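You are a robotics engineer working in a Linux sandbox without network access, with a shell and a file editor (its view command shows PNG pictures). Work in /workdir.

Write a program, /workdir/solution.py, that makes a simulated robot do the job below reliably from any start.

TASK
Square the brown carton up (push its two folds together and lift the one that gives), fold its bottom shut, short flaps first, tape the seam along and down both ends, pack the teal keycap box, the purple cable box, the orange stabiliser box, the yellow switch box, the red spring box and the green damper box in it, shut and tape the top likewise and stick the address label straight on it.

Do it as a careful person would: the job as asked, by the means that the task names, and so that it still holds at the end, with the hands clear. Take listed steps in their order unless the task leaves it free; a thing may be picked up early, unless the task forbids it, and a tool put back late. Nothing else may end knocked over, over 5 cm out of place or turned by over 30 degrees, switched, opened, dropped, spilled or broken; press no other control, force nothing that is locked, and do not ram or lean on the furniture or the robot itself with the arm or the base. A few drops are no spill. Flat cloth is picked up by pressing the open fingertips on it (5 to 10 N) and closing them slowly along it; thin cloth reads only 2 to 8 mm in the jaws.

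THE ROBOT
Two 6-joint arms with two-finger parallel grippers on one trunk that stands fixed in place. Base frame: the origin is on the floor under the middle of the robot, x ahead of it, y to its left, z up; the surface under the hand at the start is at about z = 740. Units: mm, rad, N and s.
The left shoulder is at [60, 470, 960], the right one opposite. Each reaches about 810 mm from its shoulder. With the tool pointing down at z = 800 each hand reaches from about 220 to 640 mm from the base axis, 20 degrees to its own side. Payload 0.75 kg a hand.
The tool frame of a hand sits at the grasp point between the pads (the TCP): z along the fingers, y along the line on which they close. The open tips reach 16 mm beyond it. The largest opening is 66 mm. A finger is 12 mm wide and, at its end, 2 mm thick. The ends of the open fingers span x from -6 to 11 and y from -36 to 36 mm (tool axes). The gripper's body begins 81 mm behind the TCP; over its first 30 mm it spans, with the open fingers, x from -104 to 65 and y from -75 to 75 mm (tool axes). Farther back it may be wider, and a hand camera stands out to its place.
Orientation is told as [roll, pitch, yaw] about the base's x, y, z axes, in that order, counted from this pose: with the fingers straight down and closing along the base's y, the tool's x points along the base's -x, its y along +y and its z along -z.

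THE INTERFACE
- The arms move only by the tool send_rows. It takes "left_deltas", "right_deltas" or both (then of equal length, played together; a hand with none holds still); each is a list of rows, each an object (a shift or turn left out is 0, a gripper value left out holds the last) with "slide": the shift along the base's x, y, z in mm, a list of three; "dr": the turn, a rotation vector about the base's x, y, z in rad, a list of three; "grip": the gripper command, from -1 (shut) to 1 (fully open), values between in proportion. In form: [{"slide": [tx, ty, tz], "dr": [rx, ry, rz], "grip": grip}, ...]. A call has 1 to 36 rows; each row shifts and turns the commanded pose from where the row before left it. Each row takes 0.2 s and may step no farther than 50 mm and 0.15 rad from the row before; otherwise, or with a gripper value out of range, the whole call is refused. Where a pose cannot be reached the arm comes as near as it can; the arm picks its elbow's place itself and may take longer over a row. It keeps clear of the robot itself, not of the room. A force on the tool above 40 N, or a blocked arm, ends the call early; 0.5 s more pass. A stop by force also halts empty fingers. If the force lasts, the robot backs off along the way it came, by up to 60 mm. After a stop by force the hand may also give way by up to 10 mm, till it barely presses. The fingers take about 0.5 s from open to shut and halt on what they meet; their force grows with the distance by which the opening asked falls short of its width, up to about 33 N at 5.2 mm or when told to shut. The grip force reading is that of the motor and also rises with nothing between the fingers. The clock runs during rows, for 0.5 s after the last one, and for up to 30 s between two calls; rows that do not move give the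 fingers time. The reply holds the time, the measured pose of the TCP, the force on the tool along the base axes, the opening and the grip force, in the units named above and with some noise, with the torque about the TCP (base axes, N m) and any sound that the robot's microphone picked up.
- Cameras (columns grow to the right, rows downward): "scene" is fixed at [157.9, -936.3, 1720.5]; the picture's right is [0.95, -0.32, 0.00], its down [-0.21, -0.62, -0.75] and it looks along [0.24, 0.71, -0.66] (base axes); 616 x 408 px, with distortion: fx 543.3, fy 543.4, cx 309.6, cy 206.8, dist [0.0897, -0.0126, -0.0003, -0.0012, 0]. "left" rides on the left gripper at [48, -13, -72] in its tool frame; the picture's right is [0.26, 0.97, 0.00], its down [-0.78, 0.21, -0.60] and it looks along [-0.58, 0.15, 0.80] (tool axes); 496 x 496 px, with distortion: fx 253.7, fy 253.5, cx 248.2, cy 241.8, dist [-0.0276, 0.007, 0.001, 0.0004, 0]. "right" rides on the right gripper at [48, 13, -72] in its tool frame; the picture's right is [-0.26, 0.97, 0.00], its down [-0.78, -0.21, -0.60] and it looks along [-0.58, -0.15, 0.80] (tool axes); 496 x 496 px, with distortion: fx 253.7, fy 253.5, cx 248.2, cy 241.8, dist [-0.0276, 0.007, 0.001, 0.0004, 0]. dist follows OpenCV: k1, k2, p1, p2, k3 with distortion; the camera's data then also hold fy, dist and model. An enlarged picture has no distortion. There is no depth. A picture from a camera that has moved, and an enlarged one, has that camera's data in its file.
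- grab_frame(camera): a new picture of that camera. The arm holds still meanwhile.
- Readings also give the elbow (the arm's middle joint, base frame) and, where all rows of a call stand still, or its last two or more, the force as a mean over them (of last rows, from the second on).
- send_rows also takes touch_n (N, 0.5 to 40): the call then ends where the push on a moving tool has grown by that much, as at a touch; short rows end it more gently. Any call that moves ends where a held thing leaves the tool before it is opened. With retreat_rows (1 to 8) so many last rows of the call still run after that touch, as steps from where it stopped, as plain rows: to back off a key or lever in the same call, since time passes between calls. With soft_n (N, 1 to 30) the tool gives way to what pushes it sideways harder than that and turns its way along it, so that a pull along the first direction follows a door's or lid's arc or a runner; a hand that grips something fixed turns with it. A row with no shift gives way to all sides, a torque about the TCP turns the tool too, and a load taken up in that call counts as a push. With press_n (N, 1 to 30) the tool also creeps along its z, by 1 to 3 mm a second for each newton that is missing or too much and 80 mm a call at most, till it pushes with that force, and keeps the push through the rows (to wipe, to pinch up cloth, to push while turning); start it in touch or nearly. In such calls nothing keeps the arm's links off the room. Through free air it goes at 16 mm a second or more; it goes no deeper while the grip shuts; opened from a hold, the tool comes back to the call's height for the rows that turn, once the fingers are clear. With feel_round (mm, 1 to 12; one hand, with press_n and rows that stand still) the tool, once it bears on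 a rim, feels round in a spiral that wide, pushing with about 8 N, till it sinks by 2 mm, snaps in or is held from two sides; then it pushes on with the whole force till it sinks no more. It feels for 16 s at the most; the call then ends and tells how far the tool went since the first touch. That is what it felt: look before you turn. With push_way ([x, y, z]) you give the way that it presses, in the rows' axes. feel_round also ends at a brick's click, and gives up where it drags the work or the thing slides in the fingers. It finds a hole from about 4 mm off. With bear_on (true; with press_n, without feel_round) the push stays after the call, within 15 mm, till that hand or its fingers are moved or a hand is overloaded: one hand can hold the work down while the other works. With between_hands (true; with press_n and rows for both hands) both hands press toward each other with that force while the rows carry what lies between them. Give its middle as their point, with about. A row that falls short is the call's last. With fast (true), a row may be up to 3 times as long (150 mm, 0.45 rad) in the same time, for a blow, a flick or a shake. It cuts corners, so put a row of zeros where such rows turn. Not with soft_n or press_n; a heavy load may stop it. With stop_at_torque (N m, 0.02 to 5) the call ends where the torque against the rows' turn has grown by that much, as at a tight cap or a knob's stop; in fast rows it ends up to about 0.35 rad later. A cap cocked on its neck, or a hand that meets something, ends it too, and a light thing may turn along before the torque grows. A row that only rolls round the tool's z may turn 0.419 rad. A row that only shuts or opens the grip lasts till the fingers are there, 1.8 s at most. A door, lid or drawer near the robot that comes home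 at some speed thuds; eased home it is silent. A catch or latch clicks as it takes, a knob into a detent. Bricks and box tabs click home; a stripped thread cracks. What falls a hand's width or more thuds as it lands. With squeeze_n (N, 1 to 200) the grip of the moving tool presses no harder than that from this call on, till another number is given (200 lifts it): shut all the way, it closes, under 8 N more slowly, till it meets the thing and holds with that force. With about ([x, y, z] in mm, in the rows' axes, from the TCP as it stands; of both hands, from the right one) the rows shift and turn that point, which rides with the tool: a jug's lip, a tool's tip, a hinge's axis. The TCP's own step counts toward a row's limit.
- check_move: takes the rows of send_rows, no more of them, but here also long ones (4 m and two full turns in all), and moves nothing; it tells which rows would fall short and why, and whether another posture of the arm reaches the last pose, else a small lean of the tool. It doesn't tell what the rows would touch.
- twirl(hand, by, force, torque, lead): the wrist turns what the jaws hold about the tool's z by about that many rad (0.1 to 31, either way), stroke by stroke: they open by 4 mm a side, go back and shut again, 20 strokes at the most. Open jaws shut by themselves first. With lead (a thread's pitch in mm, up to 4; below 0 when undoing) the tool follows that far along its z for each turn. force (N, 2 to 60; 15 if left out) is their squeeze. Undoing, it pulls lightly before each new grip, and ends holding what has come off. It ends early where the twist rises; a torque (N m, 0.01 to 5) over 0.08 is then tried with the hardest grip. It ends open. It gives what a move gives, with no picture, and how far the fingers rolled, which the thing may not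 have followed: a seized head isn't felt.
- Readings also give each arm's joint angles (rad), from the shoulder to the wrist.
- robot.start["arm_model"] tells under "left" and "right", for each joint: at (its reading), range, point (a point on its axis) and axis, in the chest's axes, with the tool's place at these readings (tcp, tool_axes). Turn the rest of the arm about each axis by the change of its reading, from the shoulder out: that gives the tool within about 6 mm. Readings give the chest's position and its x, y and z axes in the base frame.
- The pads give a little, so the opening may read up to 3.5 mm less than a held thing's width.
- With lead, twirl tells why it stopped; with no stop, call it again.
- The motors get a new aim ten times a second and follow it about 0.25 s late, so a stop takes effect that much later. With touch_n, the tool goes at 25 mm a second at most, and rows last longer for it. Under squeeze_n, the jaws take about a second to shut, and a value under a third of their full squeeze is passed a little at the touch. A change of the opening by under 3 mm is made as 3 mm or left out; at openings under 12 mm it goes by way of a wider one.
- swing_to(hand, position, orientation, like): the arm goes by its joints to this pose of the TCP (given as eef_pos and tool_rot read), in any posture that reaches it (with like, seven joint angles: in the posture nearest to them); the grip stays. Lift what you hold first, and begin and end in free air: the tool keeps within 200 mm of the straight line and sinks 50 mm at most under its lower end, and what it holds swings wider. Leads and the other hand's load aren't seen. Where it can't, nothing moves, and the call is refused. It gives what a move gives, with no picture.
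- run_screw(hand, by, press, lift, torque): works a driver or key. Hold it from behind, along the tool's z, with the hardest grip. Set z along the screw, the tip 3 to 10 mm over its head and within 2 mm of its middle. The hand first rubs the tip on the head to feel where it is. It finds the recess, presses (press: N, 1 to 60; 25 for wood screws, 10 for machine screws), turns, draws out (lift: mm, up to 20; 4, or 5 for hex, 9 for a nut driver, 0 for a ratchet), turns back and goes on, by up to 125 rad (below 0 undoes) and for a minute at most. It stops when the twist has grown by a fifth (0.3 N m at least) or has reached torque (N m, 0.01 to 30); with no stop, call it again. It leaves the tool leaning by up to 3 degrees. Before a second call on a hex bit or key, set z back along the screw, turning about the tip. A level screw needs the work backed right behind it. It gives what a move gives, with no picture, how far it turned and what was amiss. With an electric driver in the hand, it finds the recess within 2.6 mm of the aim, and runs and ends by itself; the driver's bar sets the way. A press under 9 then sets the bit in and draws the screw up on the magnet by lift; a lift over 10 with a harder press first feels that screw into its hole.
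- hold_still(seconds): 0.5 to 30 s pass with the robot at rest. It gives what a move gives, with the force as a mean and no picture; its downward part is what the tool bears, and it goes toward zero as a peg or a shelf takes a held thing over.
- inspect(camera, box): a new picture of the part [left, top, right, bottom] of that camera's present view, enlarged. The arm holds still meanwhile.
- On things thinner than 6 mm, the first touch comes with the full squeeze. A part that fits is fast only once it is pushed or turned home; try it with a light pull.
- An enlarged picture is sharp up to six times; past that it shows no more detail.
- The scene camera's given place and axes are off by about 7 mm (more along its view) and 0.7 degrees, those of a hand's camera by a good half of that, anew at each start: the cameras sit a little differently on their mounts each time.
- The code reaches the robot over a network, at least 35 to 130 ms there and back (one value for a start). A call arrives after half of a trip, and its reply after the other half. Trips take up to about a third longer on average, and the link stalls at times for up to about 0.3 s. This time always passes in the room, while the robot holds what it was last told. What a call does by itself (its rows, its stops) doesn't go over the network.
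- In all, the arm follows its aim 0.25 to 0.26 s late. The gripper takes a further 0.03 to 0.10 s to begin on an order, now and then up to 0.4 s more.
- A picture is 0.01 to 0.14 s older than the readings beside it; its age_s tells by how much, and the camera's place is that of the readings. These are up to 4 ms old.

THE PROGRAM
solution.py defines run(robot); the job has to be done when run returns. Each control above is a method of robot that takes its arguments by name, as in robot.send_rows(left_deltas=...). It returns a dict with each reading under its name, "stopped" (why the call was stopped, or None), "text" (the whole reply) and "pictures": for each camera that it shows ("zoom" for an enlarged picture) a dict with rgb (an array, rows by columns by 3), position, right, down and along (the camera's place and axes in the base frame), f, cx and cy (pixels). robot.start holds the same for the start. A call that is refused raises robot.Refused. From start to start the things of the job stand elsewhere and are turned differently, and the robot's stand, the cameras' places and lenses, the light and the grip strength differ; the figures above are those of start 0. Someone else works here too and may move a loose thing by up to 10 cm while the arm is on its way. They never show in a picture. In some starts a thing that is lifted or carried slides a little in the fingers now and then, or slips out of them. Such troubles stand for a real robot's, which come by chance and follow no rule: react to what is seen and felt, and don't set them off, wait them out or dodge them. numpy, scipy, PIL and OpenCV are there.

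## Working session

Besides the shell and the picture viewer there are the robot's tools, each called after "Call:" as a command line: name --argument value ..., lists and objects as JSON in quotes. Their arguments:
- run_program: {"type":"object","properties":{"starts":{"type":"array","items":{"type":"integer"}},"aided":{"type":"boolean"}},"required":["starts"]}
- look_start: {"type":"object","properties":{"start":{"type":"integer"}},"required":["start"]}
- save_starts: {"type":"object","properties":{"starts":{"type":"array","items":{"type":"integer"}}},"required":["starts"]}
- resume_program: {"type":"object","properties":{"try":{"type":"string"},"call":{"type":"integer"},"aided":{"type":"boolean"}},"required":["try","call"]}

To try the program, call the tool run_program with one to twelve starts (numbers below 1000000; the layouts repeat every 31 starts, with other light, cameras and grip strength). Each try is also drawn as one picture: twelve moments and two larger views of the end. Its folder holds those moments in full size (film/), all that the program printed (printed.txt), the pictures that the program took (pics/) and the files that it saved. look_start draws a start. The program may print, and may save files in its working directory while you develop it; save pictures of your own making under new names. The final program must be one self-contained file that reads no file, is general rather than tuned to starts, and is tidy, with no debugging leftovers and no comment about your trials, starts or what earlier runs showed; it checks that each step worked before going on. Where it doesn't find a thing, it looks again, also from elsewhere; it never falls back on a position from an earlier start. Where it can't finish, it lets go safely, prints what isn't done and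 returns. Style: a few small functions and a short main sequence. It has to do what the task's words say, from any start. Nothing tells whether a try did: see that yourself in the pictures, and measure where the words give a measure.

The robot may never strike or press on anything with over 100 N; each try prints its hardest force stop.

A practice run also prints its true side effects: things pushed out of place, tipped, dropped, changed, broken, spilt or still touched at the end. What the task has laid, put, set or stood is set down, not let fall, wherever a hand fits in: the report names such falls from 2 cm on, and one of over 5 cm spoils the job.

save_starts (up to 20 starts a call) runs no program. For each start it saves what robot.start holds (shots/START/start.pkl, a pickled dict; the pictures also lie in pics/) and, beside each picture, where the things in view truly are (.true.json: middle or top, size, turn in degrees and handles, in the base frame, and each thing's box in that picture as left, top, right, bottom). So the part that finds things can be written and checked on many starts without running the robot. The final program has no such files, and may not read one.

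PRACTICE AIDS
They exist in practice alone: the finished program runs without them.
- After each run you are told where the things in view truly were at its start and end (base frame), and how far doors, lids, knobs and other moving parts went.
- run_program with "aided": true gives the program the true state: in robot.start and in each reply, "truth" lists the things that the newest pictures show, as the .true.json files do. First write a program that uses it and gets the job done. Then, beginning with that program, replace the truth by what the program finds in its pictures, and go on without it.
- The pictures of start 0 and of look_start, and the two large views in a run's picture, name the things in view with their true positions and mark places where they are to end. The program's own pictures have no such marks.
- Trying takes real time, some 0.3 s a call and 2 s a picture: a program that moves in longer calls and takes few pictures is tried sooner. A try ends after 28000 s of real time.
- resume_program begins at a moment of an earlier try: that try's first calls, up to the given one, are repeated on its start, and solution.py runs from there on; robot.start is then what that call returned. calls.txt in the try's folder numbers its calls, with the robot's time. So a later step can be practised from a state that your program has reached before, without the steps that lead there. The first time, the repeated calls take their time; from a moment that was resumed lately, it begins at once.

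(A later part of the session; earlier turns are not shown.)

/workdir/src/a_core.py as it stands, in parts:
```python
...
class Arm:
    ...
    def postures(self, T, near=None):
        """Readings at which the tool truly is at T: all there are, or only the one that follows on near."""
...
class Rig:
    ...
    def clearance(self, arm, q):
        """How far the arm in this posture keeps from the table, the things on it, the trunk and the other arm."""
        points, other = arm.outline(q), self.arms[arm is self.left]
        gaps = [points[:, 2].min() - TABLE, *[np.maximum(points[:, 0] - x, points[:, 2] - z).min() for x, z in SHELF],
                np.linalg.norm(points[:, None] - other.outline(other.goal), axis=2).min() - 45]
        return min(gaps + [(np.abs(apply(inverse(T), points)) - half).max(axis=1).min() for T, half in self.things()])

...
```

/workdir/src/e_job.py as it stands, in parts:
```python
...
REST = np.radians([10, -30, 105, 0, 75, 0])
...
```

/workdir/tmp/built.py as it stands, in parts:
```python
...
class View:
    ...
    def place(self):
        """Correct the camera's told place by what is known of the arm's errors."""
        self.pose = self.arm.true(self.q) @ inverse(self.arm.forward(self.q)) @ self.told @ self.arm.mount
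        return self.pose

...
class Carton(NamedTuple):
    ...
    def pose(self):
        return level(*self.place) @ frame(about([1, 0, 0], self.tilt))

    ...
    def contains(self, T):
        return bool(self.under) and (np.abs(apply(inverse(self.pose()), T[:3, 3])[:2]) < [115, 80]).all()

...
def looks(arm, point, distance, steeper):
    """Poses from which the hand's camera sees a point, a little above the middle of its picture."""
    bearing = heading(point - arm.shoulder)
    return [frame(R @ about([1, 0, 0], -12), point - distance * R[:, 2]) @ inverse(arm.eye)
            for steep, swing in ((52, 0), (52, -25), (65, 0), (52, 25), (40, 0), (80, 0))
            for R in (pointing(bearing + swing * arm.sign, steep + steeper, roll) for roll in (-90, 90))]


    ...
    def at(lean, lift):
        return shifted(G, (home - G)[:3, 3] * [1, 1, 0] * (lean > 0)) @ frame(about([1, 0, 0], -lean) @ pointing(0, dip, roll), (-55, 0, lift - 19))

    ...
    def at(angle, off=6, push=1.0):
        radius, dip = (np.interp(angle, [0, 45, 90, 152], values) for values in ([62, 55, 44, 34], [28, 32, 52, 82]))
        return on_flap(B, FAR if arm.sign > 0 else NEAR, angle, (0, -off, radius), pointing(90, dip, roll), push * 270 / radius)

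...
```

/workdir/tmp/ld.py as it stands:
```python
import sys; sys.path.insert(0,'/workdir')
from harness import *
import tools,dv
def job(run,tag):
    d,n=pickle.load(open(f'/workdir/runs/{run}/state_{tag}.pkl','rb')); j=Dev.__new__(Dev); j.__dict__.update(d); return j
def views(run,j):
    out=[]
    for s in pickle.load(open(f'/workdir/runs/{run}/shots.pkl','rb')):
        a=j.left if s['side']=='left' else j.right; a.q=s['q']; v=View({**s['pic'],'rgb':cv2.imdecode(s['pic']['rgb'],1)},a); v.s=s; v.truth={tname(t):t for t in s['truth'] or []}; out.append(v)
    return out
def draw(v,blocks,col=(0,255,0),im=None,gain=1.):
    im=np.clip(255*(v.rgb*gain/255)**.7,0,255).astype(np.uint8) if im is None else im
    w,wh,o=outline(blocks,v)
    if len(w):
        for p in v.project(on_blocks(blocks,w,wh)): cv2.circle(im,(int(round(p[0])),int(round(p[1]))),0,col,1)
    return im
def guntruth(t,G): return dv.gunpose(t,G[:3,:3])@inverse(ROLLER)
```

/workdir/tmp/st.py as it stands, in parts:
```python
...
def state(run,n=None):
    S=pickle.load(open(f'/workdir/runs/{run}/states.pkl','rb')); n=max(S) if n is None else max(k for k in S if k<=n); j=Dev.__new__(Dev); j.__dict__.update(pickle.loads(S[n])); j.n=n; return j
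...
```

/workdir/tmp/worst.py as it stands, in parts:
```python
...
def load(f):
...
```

View /workdir/tmp/m.png

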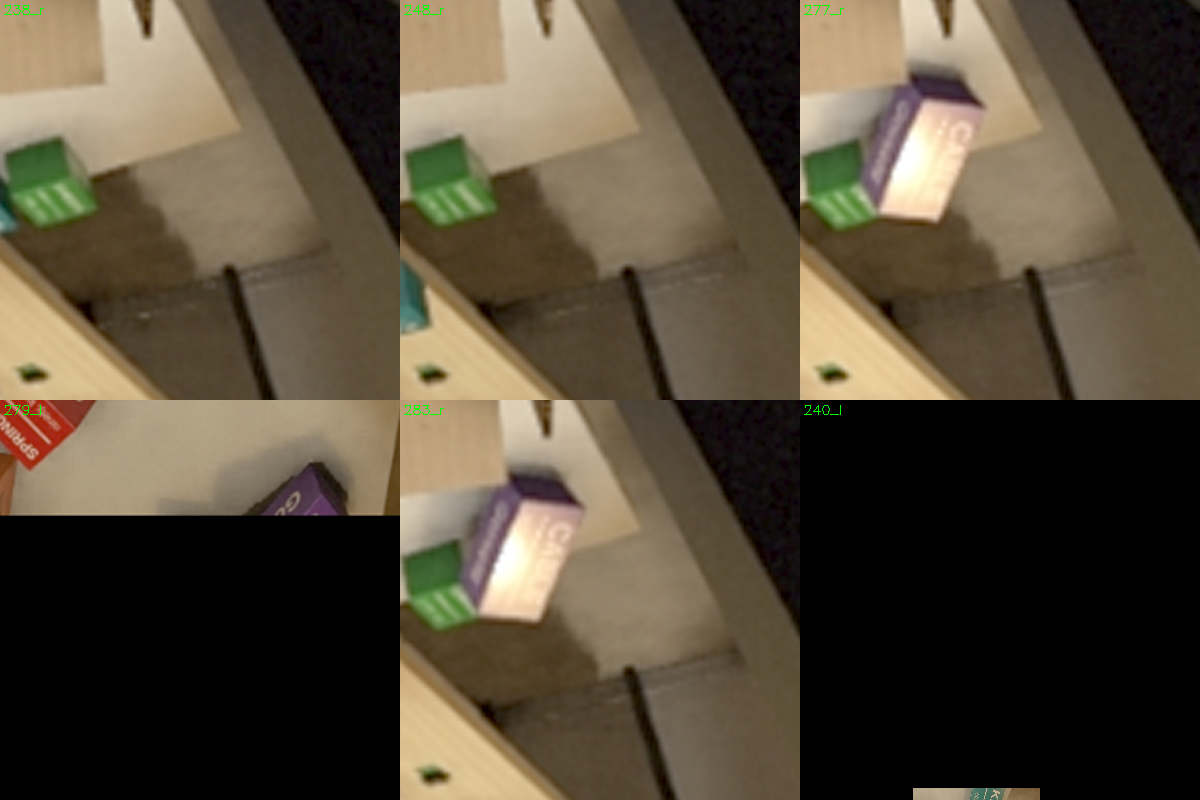

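View /workdir/runs/107_start337/film.png

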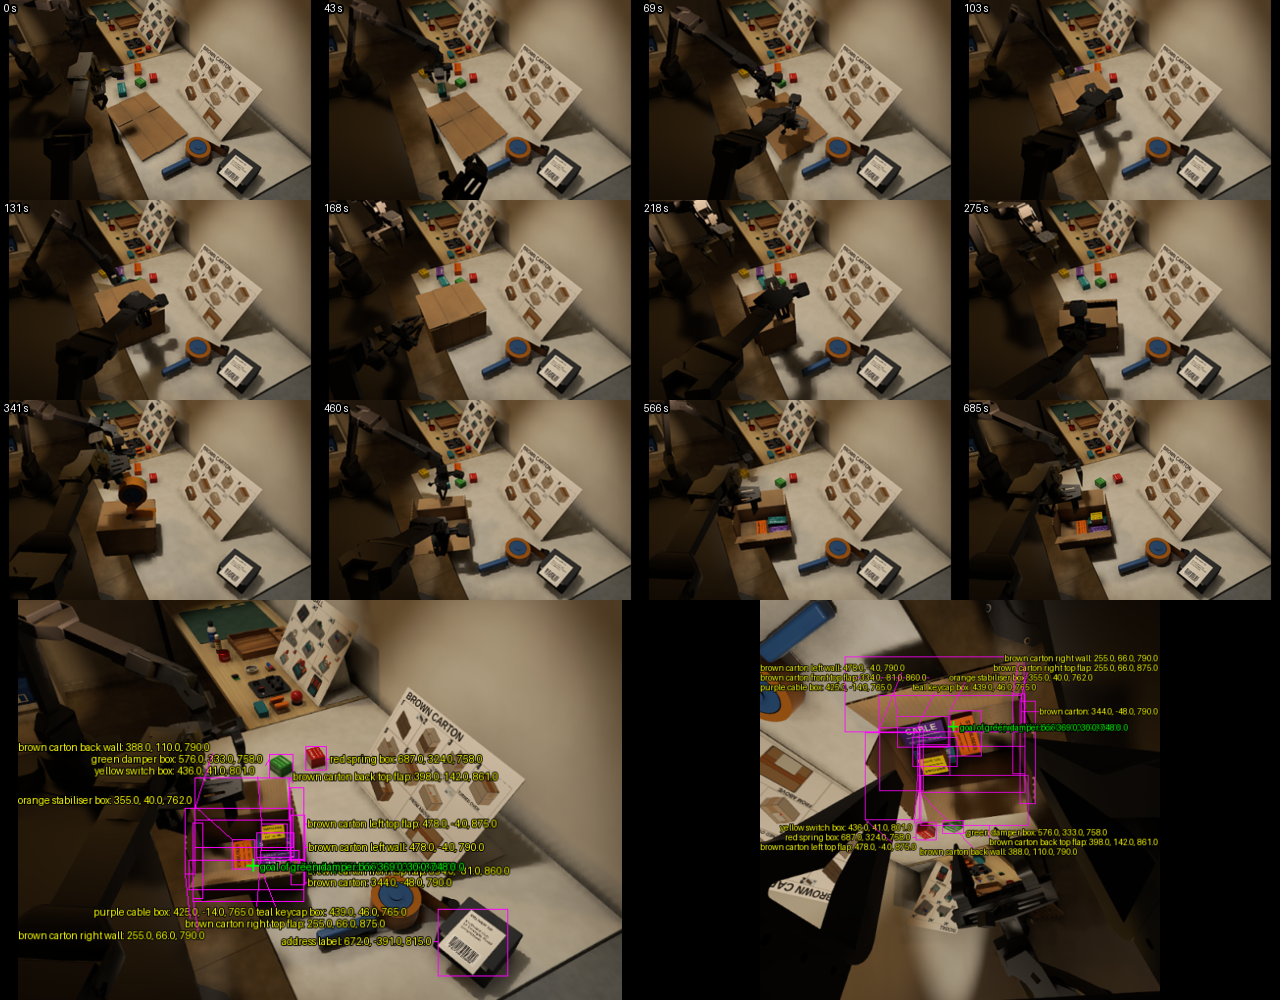

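```bash
cd /workdir && cat src/b_see.py; cat tmp/st.py tmp/ed.py
```

```text
from a_core import *


# ---------------------------------------------------------------- pictures

class View:
    """A picture of a hand's camera, the place of that camera and the colours as they would be in white light."""

    def __init__(self, picture, arm):
        self.rgb, self.arm, self.q, self.told = picture["rgb"].astype(np.float32), arm, arm.q, camera_frame(picture)
        self.focal, self.middle = vec(picture["f"], picture.get("fy", picture["f"])), vec(picture["cx"], picture["cy"])
        self.dist = np.array(picture.get("dist", np.zeros(5)), float)
        light = self.rgb[::4, ::4].reshape(-1, 3) + 1
        light = light[light.min(axis=1) >= np.percentile(light.min(axis=1), 75)]
        self.white = np.median(light, axis=0)
        self.balance()
        self.place()

    def balance(self):
        white = self.white if self.arm.white is None else self.arm.white
        self.hsv = cv2.cvtColor((self.rgb * (white[1] / self.white[1] / white)).astype(np.float32), cv2.COLOR_RGB2HSV)
        self.dark = (self.hsv[..., 2] < 0.12) | ((self.hsv[..., 2] < 0.36) & (self.hsv[..., 1] < 0.3))

    def place(self):
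        """Correct the camera's told place by what is known of the arm's errors."""
        self.pose = self.arm.true(self.q) @ inverse(self.arm.forward(self.q)) @ self.told @ self.arm.mount
        return self.pose

    def project(self, points):
        x = apply(inverse(self.pose), points)
        u = x[..., :2] / np.maximum(x[..., 2:], 1)
        k1, k2, p1, p2, _ = self.dist
        a, b, r2 = *np.clip(np.moveaxis(u, -1, 0), -2, 2), np.minimum((u ** 2).sum(axis=-1), 3)
        bent = np.stack([2 * p1 * a * b + p2 * (r2 + 2 * a * a), p1 * (r2 + 2 * b * b) + 2 * p2 * a * b], axis=-1)
        return (u * (1 + k1 * r2 + k2 * r2 ** 2)[..., None] + bent) * self.focal + self.middle

    def rays(self, pixels):
        """Unit directions in the camera's own axes."""
        u = cv2.undistortPoints(((np.asarray(pixels, float) - self.middle) / self.focal).reshape(-1, 1, 2), np.eye(3), self.dist)
        rays = np.c_[u.reshape(-1, 2), np.ones(len(u))]
        return rays / np.linalg.norm(rays, axis=1, keepdims=True)

    def mask(self, colours):
        """Where any of the named colours shows."""
        h, s, v = np.moveaxis(self.hsv, -1, 0)
        return np.any([(np.abs((h - hue + 180) % 360 - 180) <= width) & (s >= low) & (s <= high) & (v > least)
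                       for hue, width, low, high, least in map(COLOURS.get, colours.split())], axis=0).astype(np.float32)


COLOURS = {"teal": (176, 28, 0.26, 1, 0.13), "purple": (270, 30, 0.3, 1, 0.13), "orange": (22, 6, 0.62, 1, 0.2),          # hue, its width,
           "yellow": (48, 9, 0.6, 1, 0.2), "red": (3, 11, 0.5, 1, 0.15), "green": (111, 28, 0.35, 1, 0.13),          # saturation from and to,
           "card": (31, 7, 0.33, 0.8, 0.12), "blue": (213, 16, 0.35, 1, 0.13), "white": (0, 180, 0, 0.22, 0.5),          # least brightness
           "tape": (30, 6, 0.7, 1, 0.2), "cool": (205, 150, 0, 1, 0)}


def sample(image, pixels):
    """Values of an image at these pixels; not a number outside it."""
    flat = np.clip(pixels, -9, 9999).reshape(-1, 2).astype(np.float32)
    padded = np.resize(flat, (len(flat) // 1024 + 1, 1024, 2))
    values = cv2.remap(image.astype(np.float32, copy=False), padded, None, cv2.INTER_LINEAR, borderValue=(np.nan,) * 3)
    return values.reshape(-1, *image.shape[2:])[:len(flat)].reshape(pixels.shape[:-1] + image.shape[2:])


def solve(residuals, x, scale, prior, origin=0):
    """One robust Gauss-Newton step. prior tells how far each number is expected to lie from origin."""
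    r = residuals(x)
    weight = 1 / (1 + (r / scale) ** 2) / scale
    J = np.array([(residuals(x + step) - r) * 100 * weight for step in np.diag(prior) / 100]).T
    return x - prior * np.linalg.solve(J.T @ J + np.eye(len(x)), J.T @ (r * weight) + (x - origin) / prior)


def matches(views):
    """Features that two views share: the numbers of the views and the two rays."""
    found, rows, sift = [], [], cv2.SIFT_create(1200, contrastThreshold=0.02, enable_precise_upscale=True)
    for view in views:
        grey = cv2.cvtColor(np.sqrt(view.rgb * 255), cv2.COLOR_RGB2GRAY).astype(np.uint8)
        points, marks = sift.detectAndCompute(grey, 1 - cv2.dilate(view.dark.astype(np.uint8) & (cv2.blur(grey, (9, 9)) < 110), np.ones((7, 7))))
        found.append(None if len(points) < 9 else (view.rays([p.pt for p in points]), np.sqrt(marks / marks.sum(axis=1, keepdims=True))))
    for i, j in combinations([k for k, f in enumerate(found) if f], 2):
        unlike = 1 - found[i][1] @ found[j][1].T
        best, (first, second) = unlike.argmin(axis=1), np.partition(unlike, 1, axis=1)[:, :2].T
        good = (first < 0.6 * second) & (unlike.argmin(axis=0)[best] == np.arange(len(best)))
        rows.append(np.c_[np.tile([i, j], (good.sum(), 1)), found[i][0][good], found[j][0][best[good]]])
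    rows = np.concatenate(rows)
    return rows[:, 0].astype(int), rows[:, 1].astype(int), rows[:, 2:5], rows[:, 5:]


def calibrate(arms, views):
    """Find the errors of both arms and their cameras that make rays to shared features meet. Tells how many then do."""
    i, j, first, second = matches(views)

    def misses(x):
        for arm, part in zip(arms, x.reshape(2, 3, 6)):
            arm.offsets, arm.mount = part[0], nudge(part[1])
            arm.base = frame(p=arm.shoulder) @ nudge(part[2]) @ frame(p=-arm.shoulder)
        poses = np.array([view.place() for view in views])
        a, b = np.einsum("nij,nj->ni", poses[i, :3, :3], first), np.einsum("nij,nj->ni", poses[j, :3, :3], second)
        across_a, across_b = (np.cross(poses[j, :3, 3] - poses[i, :3, 3], ray) for ray in (a, b))
        return views[0].focal[0] * (across_a * b).sum(axis=1) / np.sqrt((across_a ** 2 + across_b ** 2).sum(axis=1) + 1)

    prior = np.tile([0.01, 0.01, 0.015, 0.04, 0.04, 0.04, 0.005, 0.005, 0.005, 3, 3, 8, 0.002, 0.002, 0.001, 5, 5, 3], 2)
    x = np.zeros(36)
    for scale in (40, 20, 10, 5, 3, 2, 1.2, 0.8, 0.8, 0.8):
        x = solve(misses, x, scale, prior)
    return (np.abs(misses(x)) < 0.7).sum()


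# ---------------------------------------------------------------- shapes: lists of blocks, each a frame and its half sizes

EDGES = np.array([np.roll([0, a, b], k) for k in range(3) for a in (-1, 1) for b in (-1, 1)], float)          # their middles


def block(T, low, high):
    return T @ frame(p=(vec(*low) + high) / 2), np.abs(vec(*high) - low) / 2


def disc(T, radius, low, high):
    a, b = radius * np.cos(np.pi / 20), radius * np.sin(np.pi / 20)
    return [block(T @ level(0, 0, 0, yaw), (-a, -b, low), (a, b, high)) for yaw in range(0, 180, 18)]


def placed(T, blocks):
    return [(T @ F, half) for F, half in blocks]


def corners(blocks):
    return np.concatenate([apply(T, half * list(product((-1, 1), repeat=3))) for T, half in blocks])


def stacked(blocks):
    return np.array([T for T, _ in blocks]), np.array([half for _, half in blocks])


def local(blocks, points):
    """The points in the axes of each block."""
    frames, _ = stacked(blocks)
    return (points - frames[:, None, :3, 3]) @ frames[:, :3, :3]


def on_blocks(blocks, which, where):
    frames, halves = stacked(blocks)
    return np.einsum("nij,nj->ni", frames[which, :3, :3], halves[which] * where) + frames[which, :3, 3]


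def distance(blocks, points):
    """How far each point lies outside the shape."""
    beyond = np.abs(local(blocks, points)) - stacked(blocks)[1][:, None]
    return (np.linalg.norm(np.maximum(beyond, 0), axis=2) + np.minimum(beyond.max(axis=2), 0)).min(axis=0)


def meets(blocks, eye, points):
    """How far along the rays from eye through the points they first meet the shape, in lengths of that way."""
    origin, halves = local(blocks, eye[None]), stacked(blocks)[1][:, None]
    way = local(blocks, points) - origin + 1e-9
    enter, leave = ((-halves * np.sign(way) - origin) / way).max(axis=2), ((halves * np.sign(way) - origin) / way).min(axis=2)
    return np.where((enter < leave) & (leave > 0), enter, np.inf).min(axis=0)


def outline(blocks, view):
    """Points on the shape's outline in a view: their blocks, their places on these, and the way outward for one pixel."""
    eye, rows = view.pose[:3, 3], []
    for number, (T, half) in enumerate(blocks):
        facing = (EDGES * apply(inverse(T), eye) > half).sum(axis=1)
        for middle in EDGES[facing == 1]:
            along = (middle == 0) * 1.0
            n = min(40, int(half @ along * view.focal[0] / np.linalg.norm(apply(T, middle * half) - eye) / 2.5))
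            rows += [np.r_[number, middle + t * along, T[:3, :3] @ along, T[:3, :3] @ middle] for t in (2 * np.arange(n) + 1) / max(n, 1) - 1]
    rows = np.reshape(rows, (-1, 10))
    which, where = rows[:, 0].astype(int), rows[:, 1:4]
    points = on_blocks(blocks, which, where)
    depth, out = (points - eye) @ view.pose[:3, 2], np.cross(points - eye, rows[:, 4:7])
    out *= (np.sign((out * rows[:, 7:]).sum(axis=1)) / np.linalg.norm(out, axis=1) * depth / view.focal[0])[:, None]
    keep = (depth > 40) & np.isinf(meets(blocks, eye, points + 1.2 * out)) & np.isinf(meets(blocks, eye, points + 4 * out))
    keep &= np.isfinite(sample(view.dark, view.project(points)))
    return which[keep], where[keep], out[keep]


def borders(view, mask, points, out, reach, on_dark):
    """Where the border of a colour lies near these points: pixels, outward normals, which were found and which are in plain view."""
    pixels = view.project(points)
    normals = view.project(points + out) - pixels
    normals /= np.linalg.norm(normals, axis=1, keepdims=True) + 1e-9
    steps = np.arange(-reach - 2.5, reach + 2.6, 0.5)
    lines = pixels[:, None] + steps[:, None] * normals[:, None]
    rgb, inside, dark = sample(view.rgb, lines), sample(mask, lines), sample(view.dark, lines) * (not on_dark)
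    contrast = np.linalg.norm(rgb[:, 6:-4] - rgb[:, 4:-6], axis=2)
    score = np.nan_to_num(np.sqrt(contrast) * (contrast > 7) * inside[:, :-10] * (1 - 0.8 * inside[:, 10:]) * (1 - dark[:, 10:]))
    best, rows = np.clip((score / (1 + (steps[5:-5] / reach) ** 2)).argmax(axis=1), 1, score.shape[1] - 2), np.arange(len(score))
    before, peak, after = (contrast[rows, best + k] for k in (-1, 0, 1))
    shift = steps[5 + best] + np.clip(np.nan_to_num((before - after) / np.minimum(before - 2 * peak + after, -1e-6)), -2, 2) / 4
    return pixels + shift[:, None] * normals, normals, score[rows, best] > 1, dark[:, len(steps) // 2 + np.array([-5, 5])].max(axis=1) < 0.5


def fit(shape, colour, views, x, prior, reaches=(10, 6, 3, 2)):
    """Fit the outline of shape(x) to a colour in the views. Gives x, the share of the outline that agrees, and its length."""
    masks = [cv2.morphologyEx(view.mask(colour), cv2.MORPH_CLOSE, np.ones((3, 3))) for view in views]
    origin = x = np.asarray(x, float)
    for reach in reaches:
        blocks, seen, plain = shape(x), [], 0
        for view, mask in zip(views, masks):
            which, where, out = outline(blocks, view)
            if len(which):
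                pixels, normals, found, clear = borders(view, mask, on_blocks(blocks, which, where), out, reach, colour in ("white", "cool"))
                seen.append((view, which[found], where[found], pixels[found], normals[found]))
                plain += (clear | found).sum()

        def misses(x):
            blocks = shape(x)
            return np.concatenate([[]] + [((view.project(on_blocks(blocks, which, where)) - pixels) * normals).sum(axis=1)
                                          for view, which, where, pixels, normals in seen])

        for _ in range(3):
            x = solve(misses, x, max(1.2, reach / 2), np.asarray(prior, float), origin)
    agree = (np.abs(misses(x)) < 1.3).sum()
    return x, agree / max(plain, 1), agree


def seek(blocks, colour, views, reach, turning):
    """The level shift and turn, of up to reach mm and turning degrees, that best lays the shape's outline on a colour."""
    middle, step = stacked(blocks)[0][:, :3, 3].mean(axis=0), max(reach / 10, 4)
    shifts = np.array([[x, y, 0] for x in np.arange(-reach, reach + 1, step) for y in np.arange(-reach, reach + 1, step)])
    yaws = np.linspace(-turning, turning, 2 * int(turning / 7) + 1)
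    score = np.zeros((len(yaws), len(shifts)))
    for view in views:
        which, where, out = (a[::3] for a in outline(blocks, view))
        if len(which):
            mask = cv2.GaussianBlur(view.mask(colour) + 0.4 * view.dark, (0, 0), 2)
            for side in (-1, 1):
                points = on_blocks(blocks, which, where) - middle + side * step * out / np.linalg.norm(out, axis=1, keepdims=True)
                for k, yaw in enumerate(yaws):
                    values = sample(mask, view.project(apply(level(*middle, yaw), points) + shifts[:, None]))
                    score[k] -= side * np.nan_to_num(values, nan=0.4).sum(axis=1)
    k, n = np.unravel_index(score.argmax(), score.shape)
    return level(*(middle + shifts[n]), yaws[k]) @ frame(p=-middle)


# ---------------------------------------------------------------- the table from above

CELL = 4.0
PLAN = np.stack(np.meshgrid(np.arange(160, 861, CELL), np.arange(-760, 761, CELL), indexing="ij"), axis=-1)


def cells(z):
    return np.dstack([PLAN, np.full(PLAN.shape[:2], z)])


def around(point, radius):
    return np.linalg.norm(PLAN - point[:2], axis=2) < radius


def plan(views, colour, z):
    """For each cell of the plan, the share of the views that show this colour there at height z. Dark may be a finger."""
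    shown, seen = np.zeros(PLAN.shape[:2]), np.full(PLAN.shape[:2], 0.3)
    for view in views:
        pixels, way = view.project(cells(z)), view.pose[:3, 3] - cells(z)
        weight = np.nan_to_num(1 - 0.8 * sample(view.dark, pixels)) * np.maximum(way[..., 2] / np.linalg.norm(way, axis=2), 0) ** 2
        shown, seen = shown + weight * np.nan_to_num(sample(view.mask(colour), pixels)), seen + weight
    return (shown / seen).astype(np.float32)


def footprint(blocks, yaw):
    """A patch of cells round a shape that is turned by yaw: how far each lies outside it, seen from above."""
    n = int(max(np.linalg.norm(T[:2, 3]) + np.hypot(*half[:2]) for T, half in blocks) / CELL) + 6
    patch = np.stack(np.meshgrid(*[np.arange(-n, n + 1) * CELL] * 2, 0, indexing="ij"), axis=-1).reshape(-1, 3)
    return distance([(level(0, 0, -T[2, 3], yaw) @ T, half) for T, half in blocks], patch).reshape(2 * n + 1, -1)


def best_place(image, blocks, allowed, yaws):
    """Where on a plan a shape is filled best and its surroundings least: x, y and yaw."""
    found = []
    for yaw in yaws:
        beyond = footprint(blocks, yaw)
        inner, ring = beyond < 0, (beyond > 3) & (beyond < 16)
        score = cv2.filter2D(image, -1, inner / inner.sum() - 1.5 * ring / ring.sum(), borderType=cv2.BORDER_CONSTANT) + 3 * allowed
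        found.append((score.max(), *PLAN.reshape(-1, 2)[score.argmax()], yaw))
    return max(found)[1:]


def table_top(views):
    """The cells of the plan that the white table covers."""
    white = ((plan(views, "white", TABLE) > 0.45) & (PLAN[..., 0] < 660)).astype(np.uint8)
    _, labels, sizes, _ = cv2.connectedComponentsWithStats(cv2.morphologyEx(white, cv2.MORPH_OPEN, np.ones((3, 3))))
    pieces = np.isin(labels, 1 + np.flatnonzero(sizes[1:, 4] > 600))
    return cv2.fillConvexPoly(np.zeros_like(white), cv2.convexHull(cv2.findNonZero(pieces.astype(np.uint8))), 1) > 0
from ld import *
def state(run,n=None):
    S=pickle.load(open(f'/workdir/runs/{run}/states.pkl','rb')); n=max(S) if n is None else max(k for k in S if k<=n); j=Dev.__new__(Dev); j.__dict__.update(pickle.loads(S[n])); j.n=n; return j
if __name__=='__main__':
  for n in sys.argv[2:]:
    j=state(sys.argv[1],int(n))
    for a in j.arms:
        _,p,T=a.chain(a.q); print(j.n,a.side[0],'q',np.degrees(a.q).round(),'elbow',p[2].round(),'wrist',p[3].round(),'tip',apply(a.true(),TIP).round(1),'z',T[:3,2].round(2).tolist(),'F',a.force,'gap',a.gap)
def sub(f,a,b):
    f='/workdir/'+{'A':'src/a_core.py','B':'src/b_see.py','C':'src/c_things.py','D':'src/d_ways.py','J':'src/e_job.py','H':'harness.py'}.get(f,f)
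    s=open(f).read(); assert s.count(a)==1,(f,a,s.count(a)); open(f,'w').write(s.replace(a,b))
```

```bash
cd /workdir/tmp && cat > t1.py <<'E'
from st import *
for run in ('106_start21','106_start22','106_start23'):
    S=pickle.load(open(f'/workdir/runs/{run}/states.pkl','rb'))
    for n in sorted(S):
        j=state(run,n)
        if j.carton is not None and j.carton.under and j.carton.contains(j.at['orange']) and not j.left.holds: break
    print(run,n,j.carton.place.round(),j.carton.flaps.round(),[k for k in j.obstacles])
    mid=j.carton.pose()[:3,3]
    for a in j.arms:
        o=j.arms[a is j.left]; keep=o.goal; o.goal=REST
        for d,s in ((390,0),(390,15),(340,20),(300,28),(300,15),(270,20),(245,20),(245,28),(245,10)):
            P=looks(a,mid,d,s)
            c=[(max([j.clearance(a,q) for q in a.postures(T) if abs(q[4])>.5] or [-99])) for T in P]
            print(a.side,d,s,np.round(c).astype(int).tolist())
        o.goal=keep
E
python3 t1.py
```

```text
106_start21 242 [371.  35. 789. -19.] [-56.  -1. -50.  -1.] ['yellow', 'red', 'green', 'label', 'carton', 'gun', 'teal', 'purple', 'orange']
left 390 0 [-99, 106, 91, 106, -99, 142, 91, 106, 38, 68, 155, -99]
left 390 15 [-99, 145, 133, 145, 155, -99, 123, 145, -99, 116, 162, -99]
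left 340 20 [-99, 105, 95, 105, 110, -99, 95, 105, -99, 86, 111, -99]
left 300 28 [66, -99, 66, -99, 72, -99, 66, -99, -99, 63, -99, -99]
left 300 15 [-99, 62, 50, 62, 66, -99, 50, 62, -99, 42, 72, -99]
left 270 20 [-99, 39, 29, 39, 40, -99, 29, 39, -99, 26, 42, -99]
left 245 20 [-99, 15, 5, 15, 15, -99, 5, 15, -99, 4, 17, -99]
left 245 28 [-99, 17, 12, 17, 17, -99, 12, 17, -99, 12, 15, -99]
left 245 10 [-99, 7, -7, 7, -99, 16, -7, 7, -20, -11, 17, -99]
right 390 0 [-99, 107, 90, 107, -99, 142, 90, 107, 50, 64, 154, -99]
right 390 15 [122, 145, 122, 145, 154, -99, 122, 145, -99, 116, -99, -99]
right 340 20 [94, -99, 94, -99, 109, -99, 94, -99, -99, 86, -99, -99]
right 300 28 [65, -99, 65, -99, 72, -99, 65, -99, -99, 63, -99, -99]
right 300 15 [-99, 62, 40, 62, 65, -99, 49, 62, -99, 42, 72, -99]
right 270 20 [-99, -99, 28, -99, 39, -99, 28, -99, -99, 26, 42, -99]
right 245 20 [-99, -99, 4, -99, 14, -99, 4, -99, -99, 4, 17, -99]
right 245 28 [11, -99, 11, -99, 17, -99, 11, -99, -99, 12, -99, -99]
right 245 10 [-99, 7, -8, 7, -99, -99, -8, 7, -28, -11, 16, -99]
106_start22 259 [364.  30. 789. -18.] [-56.  -1. -50.  -1.] ['yellow', 'green', 'label', 'carton', 'red', 'gun', 'teal', 'purple', 'orange']
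left 390 0 [-99, 107, 92, 107, -99, 142, 92, 107, 39, 68, 155, -99]
left 390 15 [124, 145, 133, 145, 155, -99, 124, 145, -99, 116, 162, -99]
left 340 20 [96, 105, 96, 105, 110, -99, 96, 105, -99, 86, 111, -99]
left 300 28 [66, -99, 66, -99, 73, -99, 66, -99, -99, 64, -99, -99]
left 300 15 [-99, 63, 50, 63, 66, -99, 50, 63, -99, 42, 73, -99]
left 270 20 [-99, 39, 29, 39, 40, -99, 29, 39, -99, 26, 42, -99]
left 245 20 [-99, 15, 5, 15, 15, -99, 5, 15, -99, 4, 18, -99]
left 245 28 [12, 18, 12, 18, 18, -99, 12, 18, -99, 13, 15, -99]
left 245 10 [-99, 7, -7, 7, -99, 16, -7, 7, -22, -11, 17, -99]
right 390 0 [-99, 106, 92, 106, -99, 141, 92, 106, 47, 64, 155, -99]
right 390 15 [-99, 145, 123, 145, 155, -99, 123, 145, -99, 115, -99, -99]
right 340 20 [95, -99, 95, -99, 109, -99, 95, -99, -99, 85, -99, -99]
right 300 28 [66, -99, 66, -99, 72, -99, 66, -99, -99, 63, -99, -99]
right 300 15 [-99, 62, 40, 62, 66, -99, 50, 62, -99, 41, 72, -99]
right 270 20 [-99, 38, 29, 38, 40, -99, 29, 38, -99, 25, 42, -99]
right 245 20 [-99, 14, 5, 14, 15, -99, 5, 14, -99, 3, 17, -99]
right 245 28 [12, -99, 12, -99, 17, -99, 12, -99, -99, 12, -99, -99]
right 245 10 [-99, 6, -7, 6, -99, -99, -7, 6, -26, -12, 16, -99]
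106_start23 265 [364.  26. 789. -20.] [-56.  -1. -48.  -1.] ['yellow', 'red', 'green', 'label', 'carton', 'gun', 'teal', 'purple', 'orange']
left 390 0 [-99, 106, 92, 106, -99, 142, 92, 106, 39, 68, 155, -99]
left 390 15 [123, 145, 133, 145, 155, -99, 123, 145, -99, 116, 162, -99]
left 340 20 [96, 105, 96, 105, 110, -99, 96, 105, -99, 86, 111, -99]
left 300 28 [66, -99, 66, -99, 72, -99, 66, -99, -99, 63, -99, -99]
left 300 15 [-99, 62, 50, 62, 66, -99, 50, 62, -99, 42, 73, -99]
left 270 20 [-99, 39, 29, 39, 40, -99, 29, 39, -99, 26, 42, -99]
left 245 20 [-99, 15, 5, 15, 15, -99, 5, 15, -99, 4, 17, -99]
left 245 28 [12, 17, 12, 17, 18, -99, 12, 17, -99, 12, 15, -99]
left 245 10 [-99, 7, -7, 7, -99, 16, -7, 7, -20, -11, 17, -99]
right 390 0 [-99, 106, 92, 106, -99, 141, 92, 106, 46, 66, 154, -99]
right 390 15 [123, 145, 123, 145, 154, -99, 123, 145, -99, 115, -99, -99]
right 340 20 [95, -99, 95, -99, 109, -99, 95, -99, -99, 86, -99, -99]
right 300 28 [66, -99, 66, -99, 72, -99, 66, -99, -99, 63, -99, -99]
right 300 15 [-99, 62, 40, 62, 66, -99, 50, 62, -99, 41, 72, -99]
right 270 20 [-99, 38, 29, 38, 39, -99, 29, 38, -99, 25, 42, -99]
right 245 20 [-99, 14, 5, 14, 15, -99, 5, 14, -99, 3, 17, -99]
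right 245 28 [12, -99, 12, -99, 17, -99, 12, -99, -99, 12, -99, -99]
right 245 10 [-99, 6, -7, 6, -99, -99, -7, 6, -26, -12, 16, -99]
```

```bash
cd /workdir && grep -l -i -E "left the tool|slipped|is gone|has been moved" runs/*/printed.txt | while read f; do echo "== $f"; grep -i -E -B2 "left the tool|slipped|is gone|has been moved" $f | cut -c1-170 | head -9; done 2>/dev/null | tail -130
```

```text
== runs/032_start0/printed.txt
t51.7 r tip [445. -72. 888.] err [0. 0. 0.] F [ 1. -2.  2.] gap 45.1
    K [458.  44. 830.] top [ 1.    0.01 -0.02] left az 91 th 31 e0.6 bb=0 lt=0 rb=0 rt=0
   >> stopped in row 6 (right hand): the held thing left the tool; the commanded pose is now the measured one
== runs/087_start11/printed.txt
  401    >> heard: snap
  419    >> heard: thud
  419    >> stopped in row 24 (right hand): the held thing left the tool; the commanded pose is now the measured one
--
  514 == spread done at call 191
  526   carton [364.  42. 790. -15.] skew 91 [-57.  -1. -55.  -0.] [0.9] | err [ 1.55 -1.32 -0.21] [-0.02  0.01 -0.6 ] skew 89 ft-57
  528    >> stopped in row 5 (left hand): the held thing left the tool; the commanded pose is now the measured one
== runs/087_start18/printed.txt
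   24 == plan_work done at call 21
   51   seat teal [0. 0. 0.] [0. 0. 0.]
   90    >> stopped in row 6 (right hand): the held thing left the tool; the commanded pose is now the measured one
== runs/091_start8/printed.txt
  814   note gun [ 466. -170.  767.] err [ 5.27  1.86 -2.03] 0.8
  814 MISHAP at call 308 require:15 < recheck:82 < approach:132 < take:140 < tape:390
Mishap: the gun thing has been moved
== runs/092_start15/printed.txt
  176   note orange [527. -31. 752.] err [ 18.23  -6.18 -13.17] 7.2
  176 MISHAP at call 93 require:15 < recheck:82 < approach:132 < take:140 < carry:202 < clear_room:254
Mishap: the orange thing has been moved
== runs/092_start18/printed.txt
  457 == 7 tape the bottom done at call 185
  472    >> 187 heard: thud
  472    >> 187 stopped in row 29 (right hand): the held thing left the tool; the commanded pose is now the measured one
  472 MISHAP at call 187 put:150 < put_back:165 < return_gun:419
Mishap: stopped in row 29 (right hand): the held thing left the tool
== runs/092_start26/printed.txt
  652 == 14 pack the yellow box done at call 260
  657 MISHAP at call 264 require:15 < recheck:80 < approach:132 < take:140 < pack:448 < <lambda>:532
Mishap: the red thing is gone
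== runs/094_start18/printed.txt
  520   note gun [ 498. -338.  769.] err [ -9.59  11.15 -17.  ] -2.9
  528 MISHAP at call 207 require:15 < recheck:88 < approach:140 < take:148 < return_gun:431
Mishap: the gun thing is gone
--
  539   note gun [ 498. -339.  769.] err [ -9.31  10.15 -17.  ] -3.0
  547 MISHAP at call 215 require:15 < recheck:88 < approach:140 < take:148 < return_gun:431
Mishap: the gun thing is gone
--
  557   note gun [ 497. -338.  769.] err [-10.71  11.02 -17.  ] -2.5
== runs/098_start2/printed.txt
  819   note red [445.  38. 782.] err [  4.15  -7.86 -55.38] -0.3
  822 MISHAP at call 332 require:15 < recheck:102 < approach:154 < take:164 < pack:485 < <lambda>:572
Mishap: the red thing is gone
--
  839   note red [445.  38. 782.] err [  4.42  -7.51 -54.9 ] -0.3
  842 MISHAP at call 341 require:15 < recheck:102 < approach:154 < take:164 < pack:485 < <lambda>:572
Mishap: the red thing is gone
--
  859   note red [445.  39. 782.] err [  4.14  -6.64 -55.37] -0.0
== runs/101_start14/printed.txt
   24 == 1 choose the places done at call 21
  118 MISHAP at call 65 require:15 < recheck:109 < approach:159 < take:169 < carry:251 < clear_room:304
Mishap: the green thing has been moved
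  124   carton [378.  57. 826. -66.] skew 2 [-0. -0.  0. -0.] [0.92] | err [ 3.15 -2.52  2.3 ] [-0.14 -0.19 -0.73] skew 2 
  128 MISHAP at call 71 require:15 < recheck:109 < approach:159 < take:169 < carry:251 < clear_room:304
Mishap: the green thing has been moved
== runs/107_start315/printed.txt
Mishap: the teal thing has been moved
== runs/107_start337/printed.txt
Mishap: stopped in row 9 (left hand): the held thing left the tool
== runs/107_start338/printed.txt
Mishap: the teal thing is gone
== runs/107_start340/printed.txt
Mishap: the purple thing is gone
```

```bash
cd /workdir && python3 tmp/ver.py 107_start310 107_start338 107_start315
```

```text
(no output)
```

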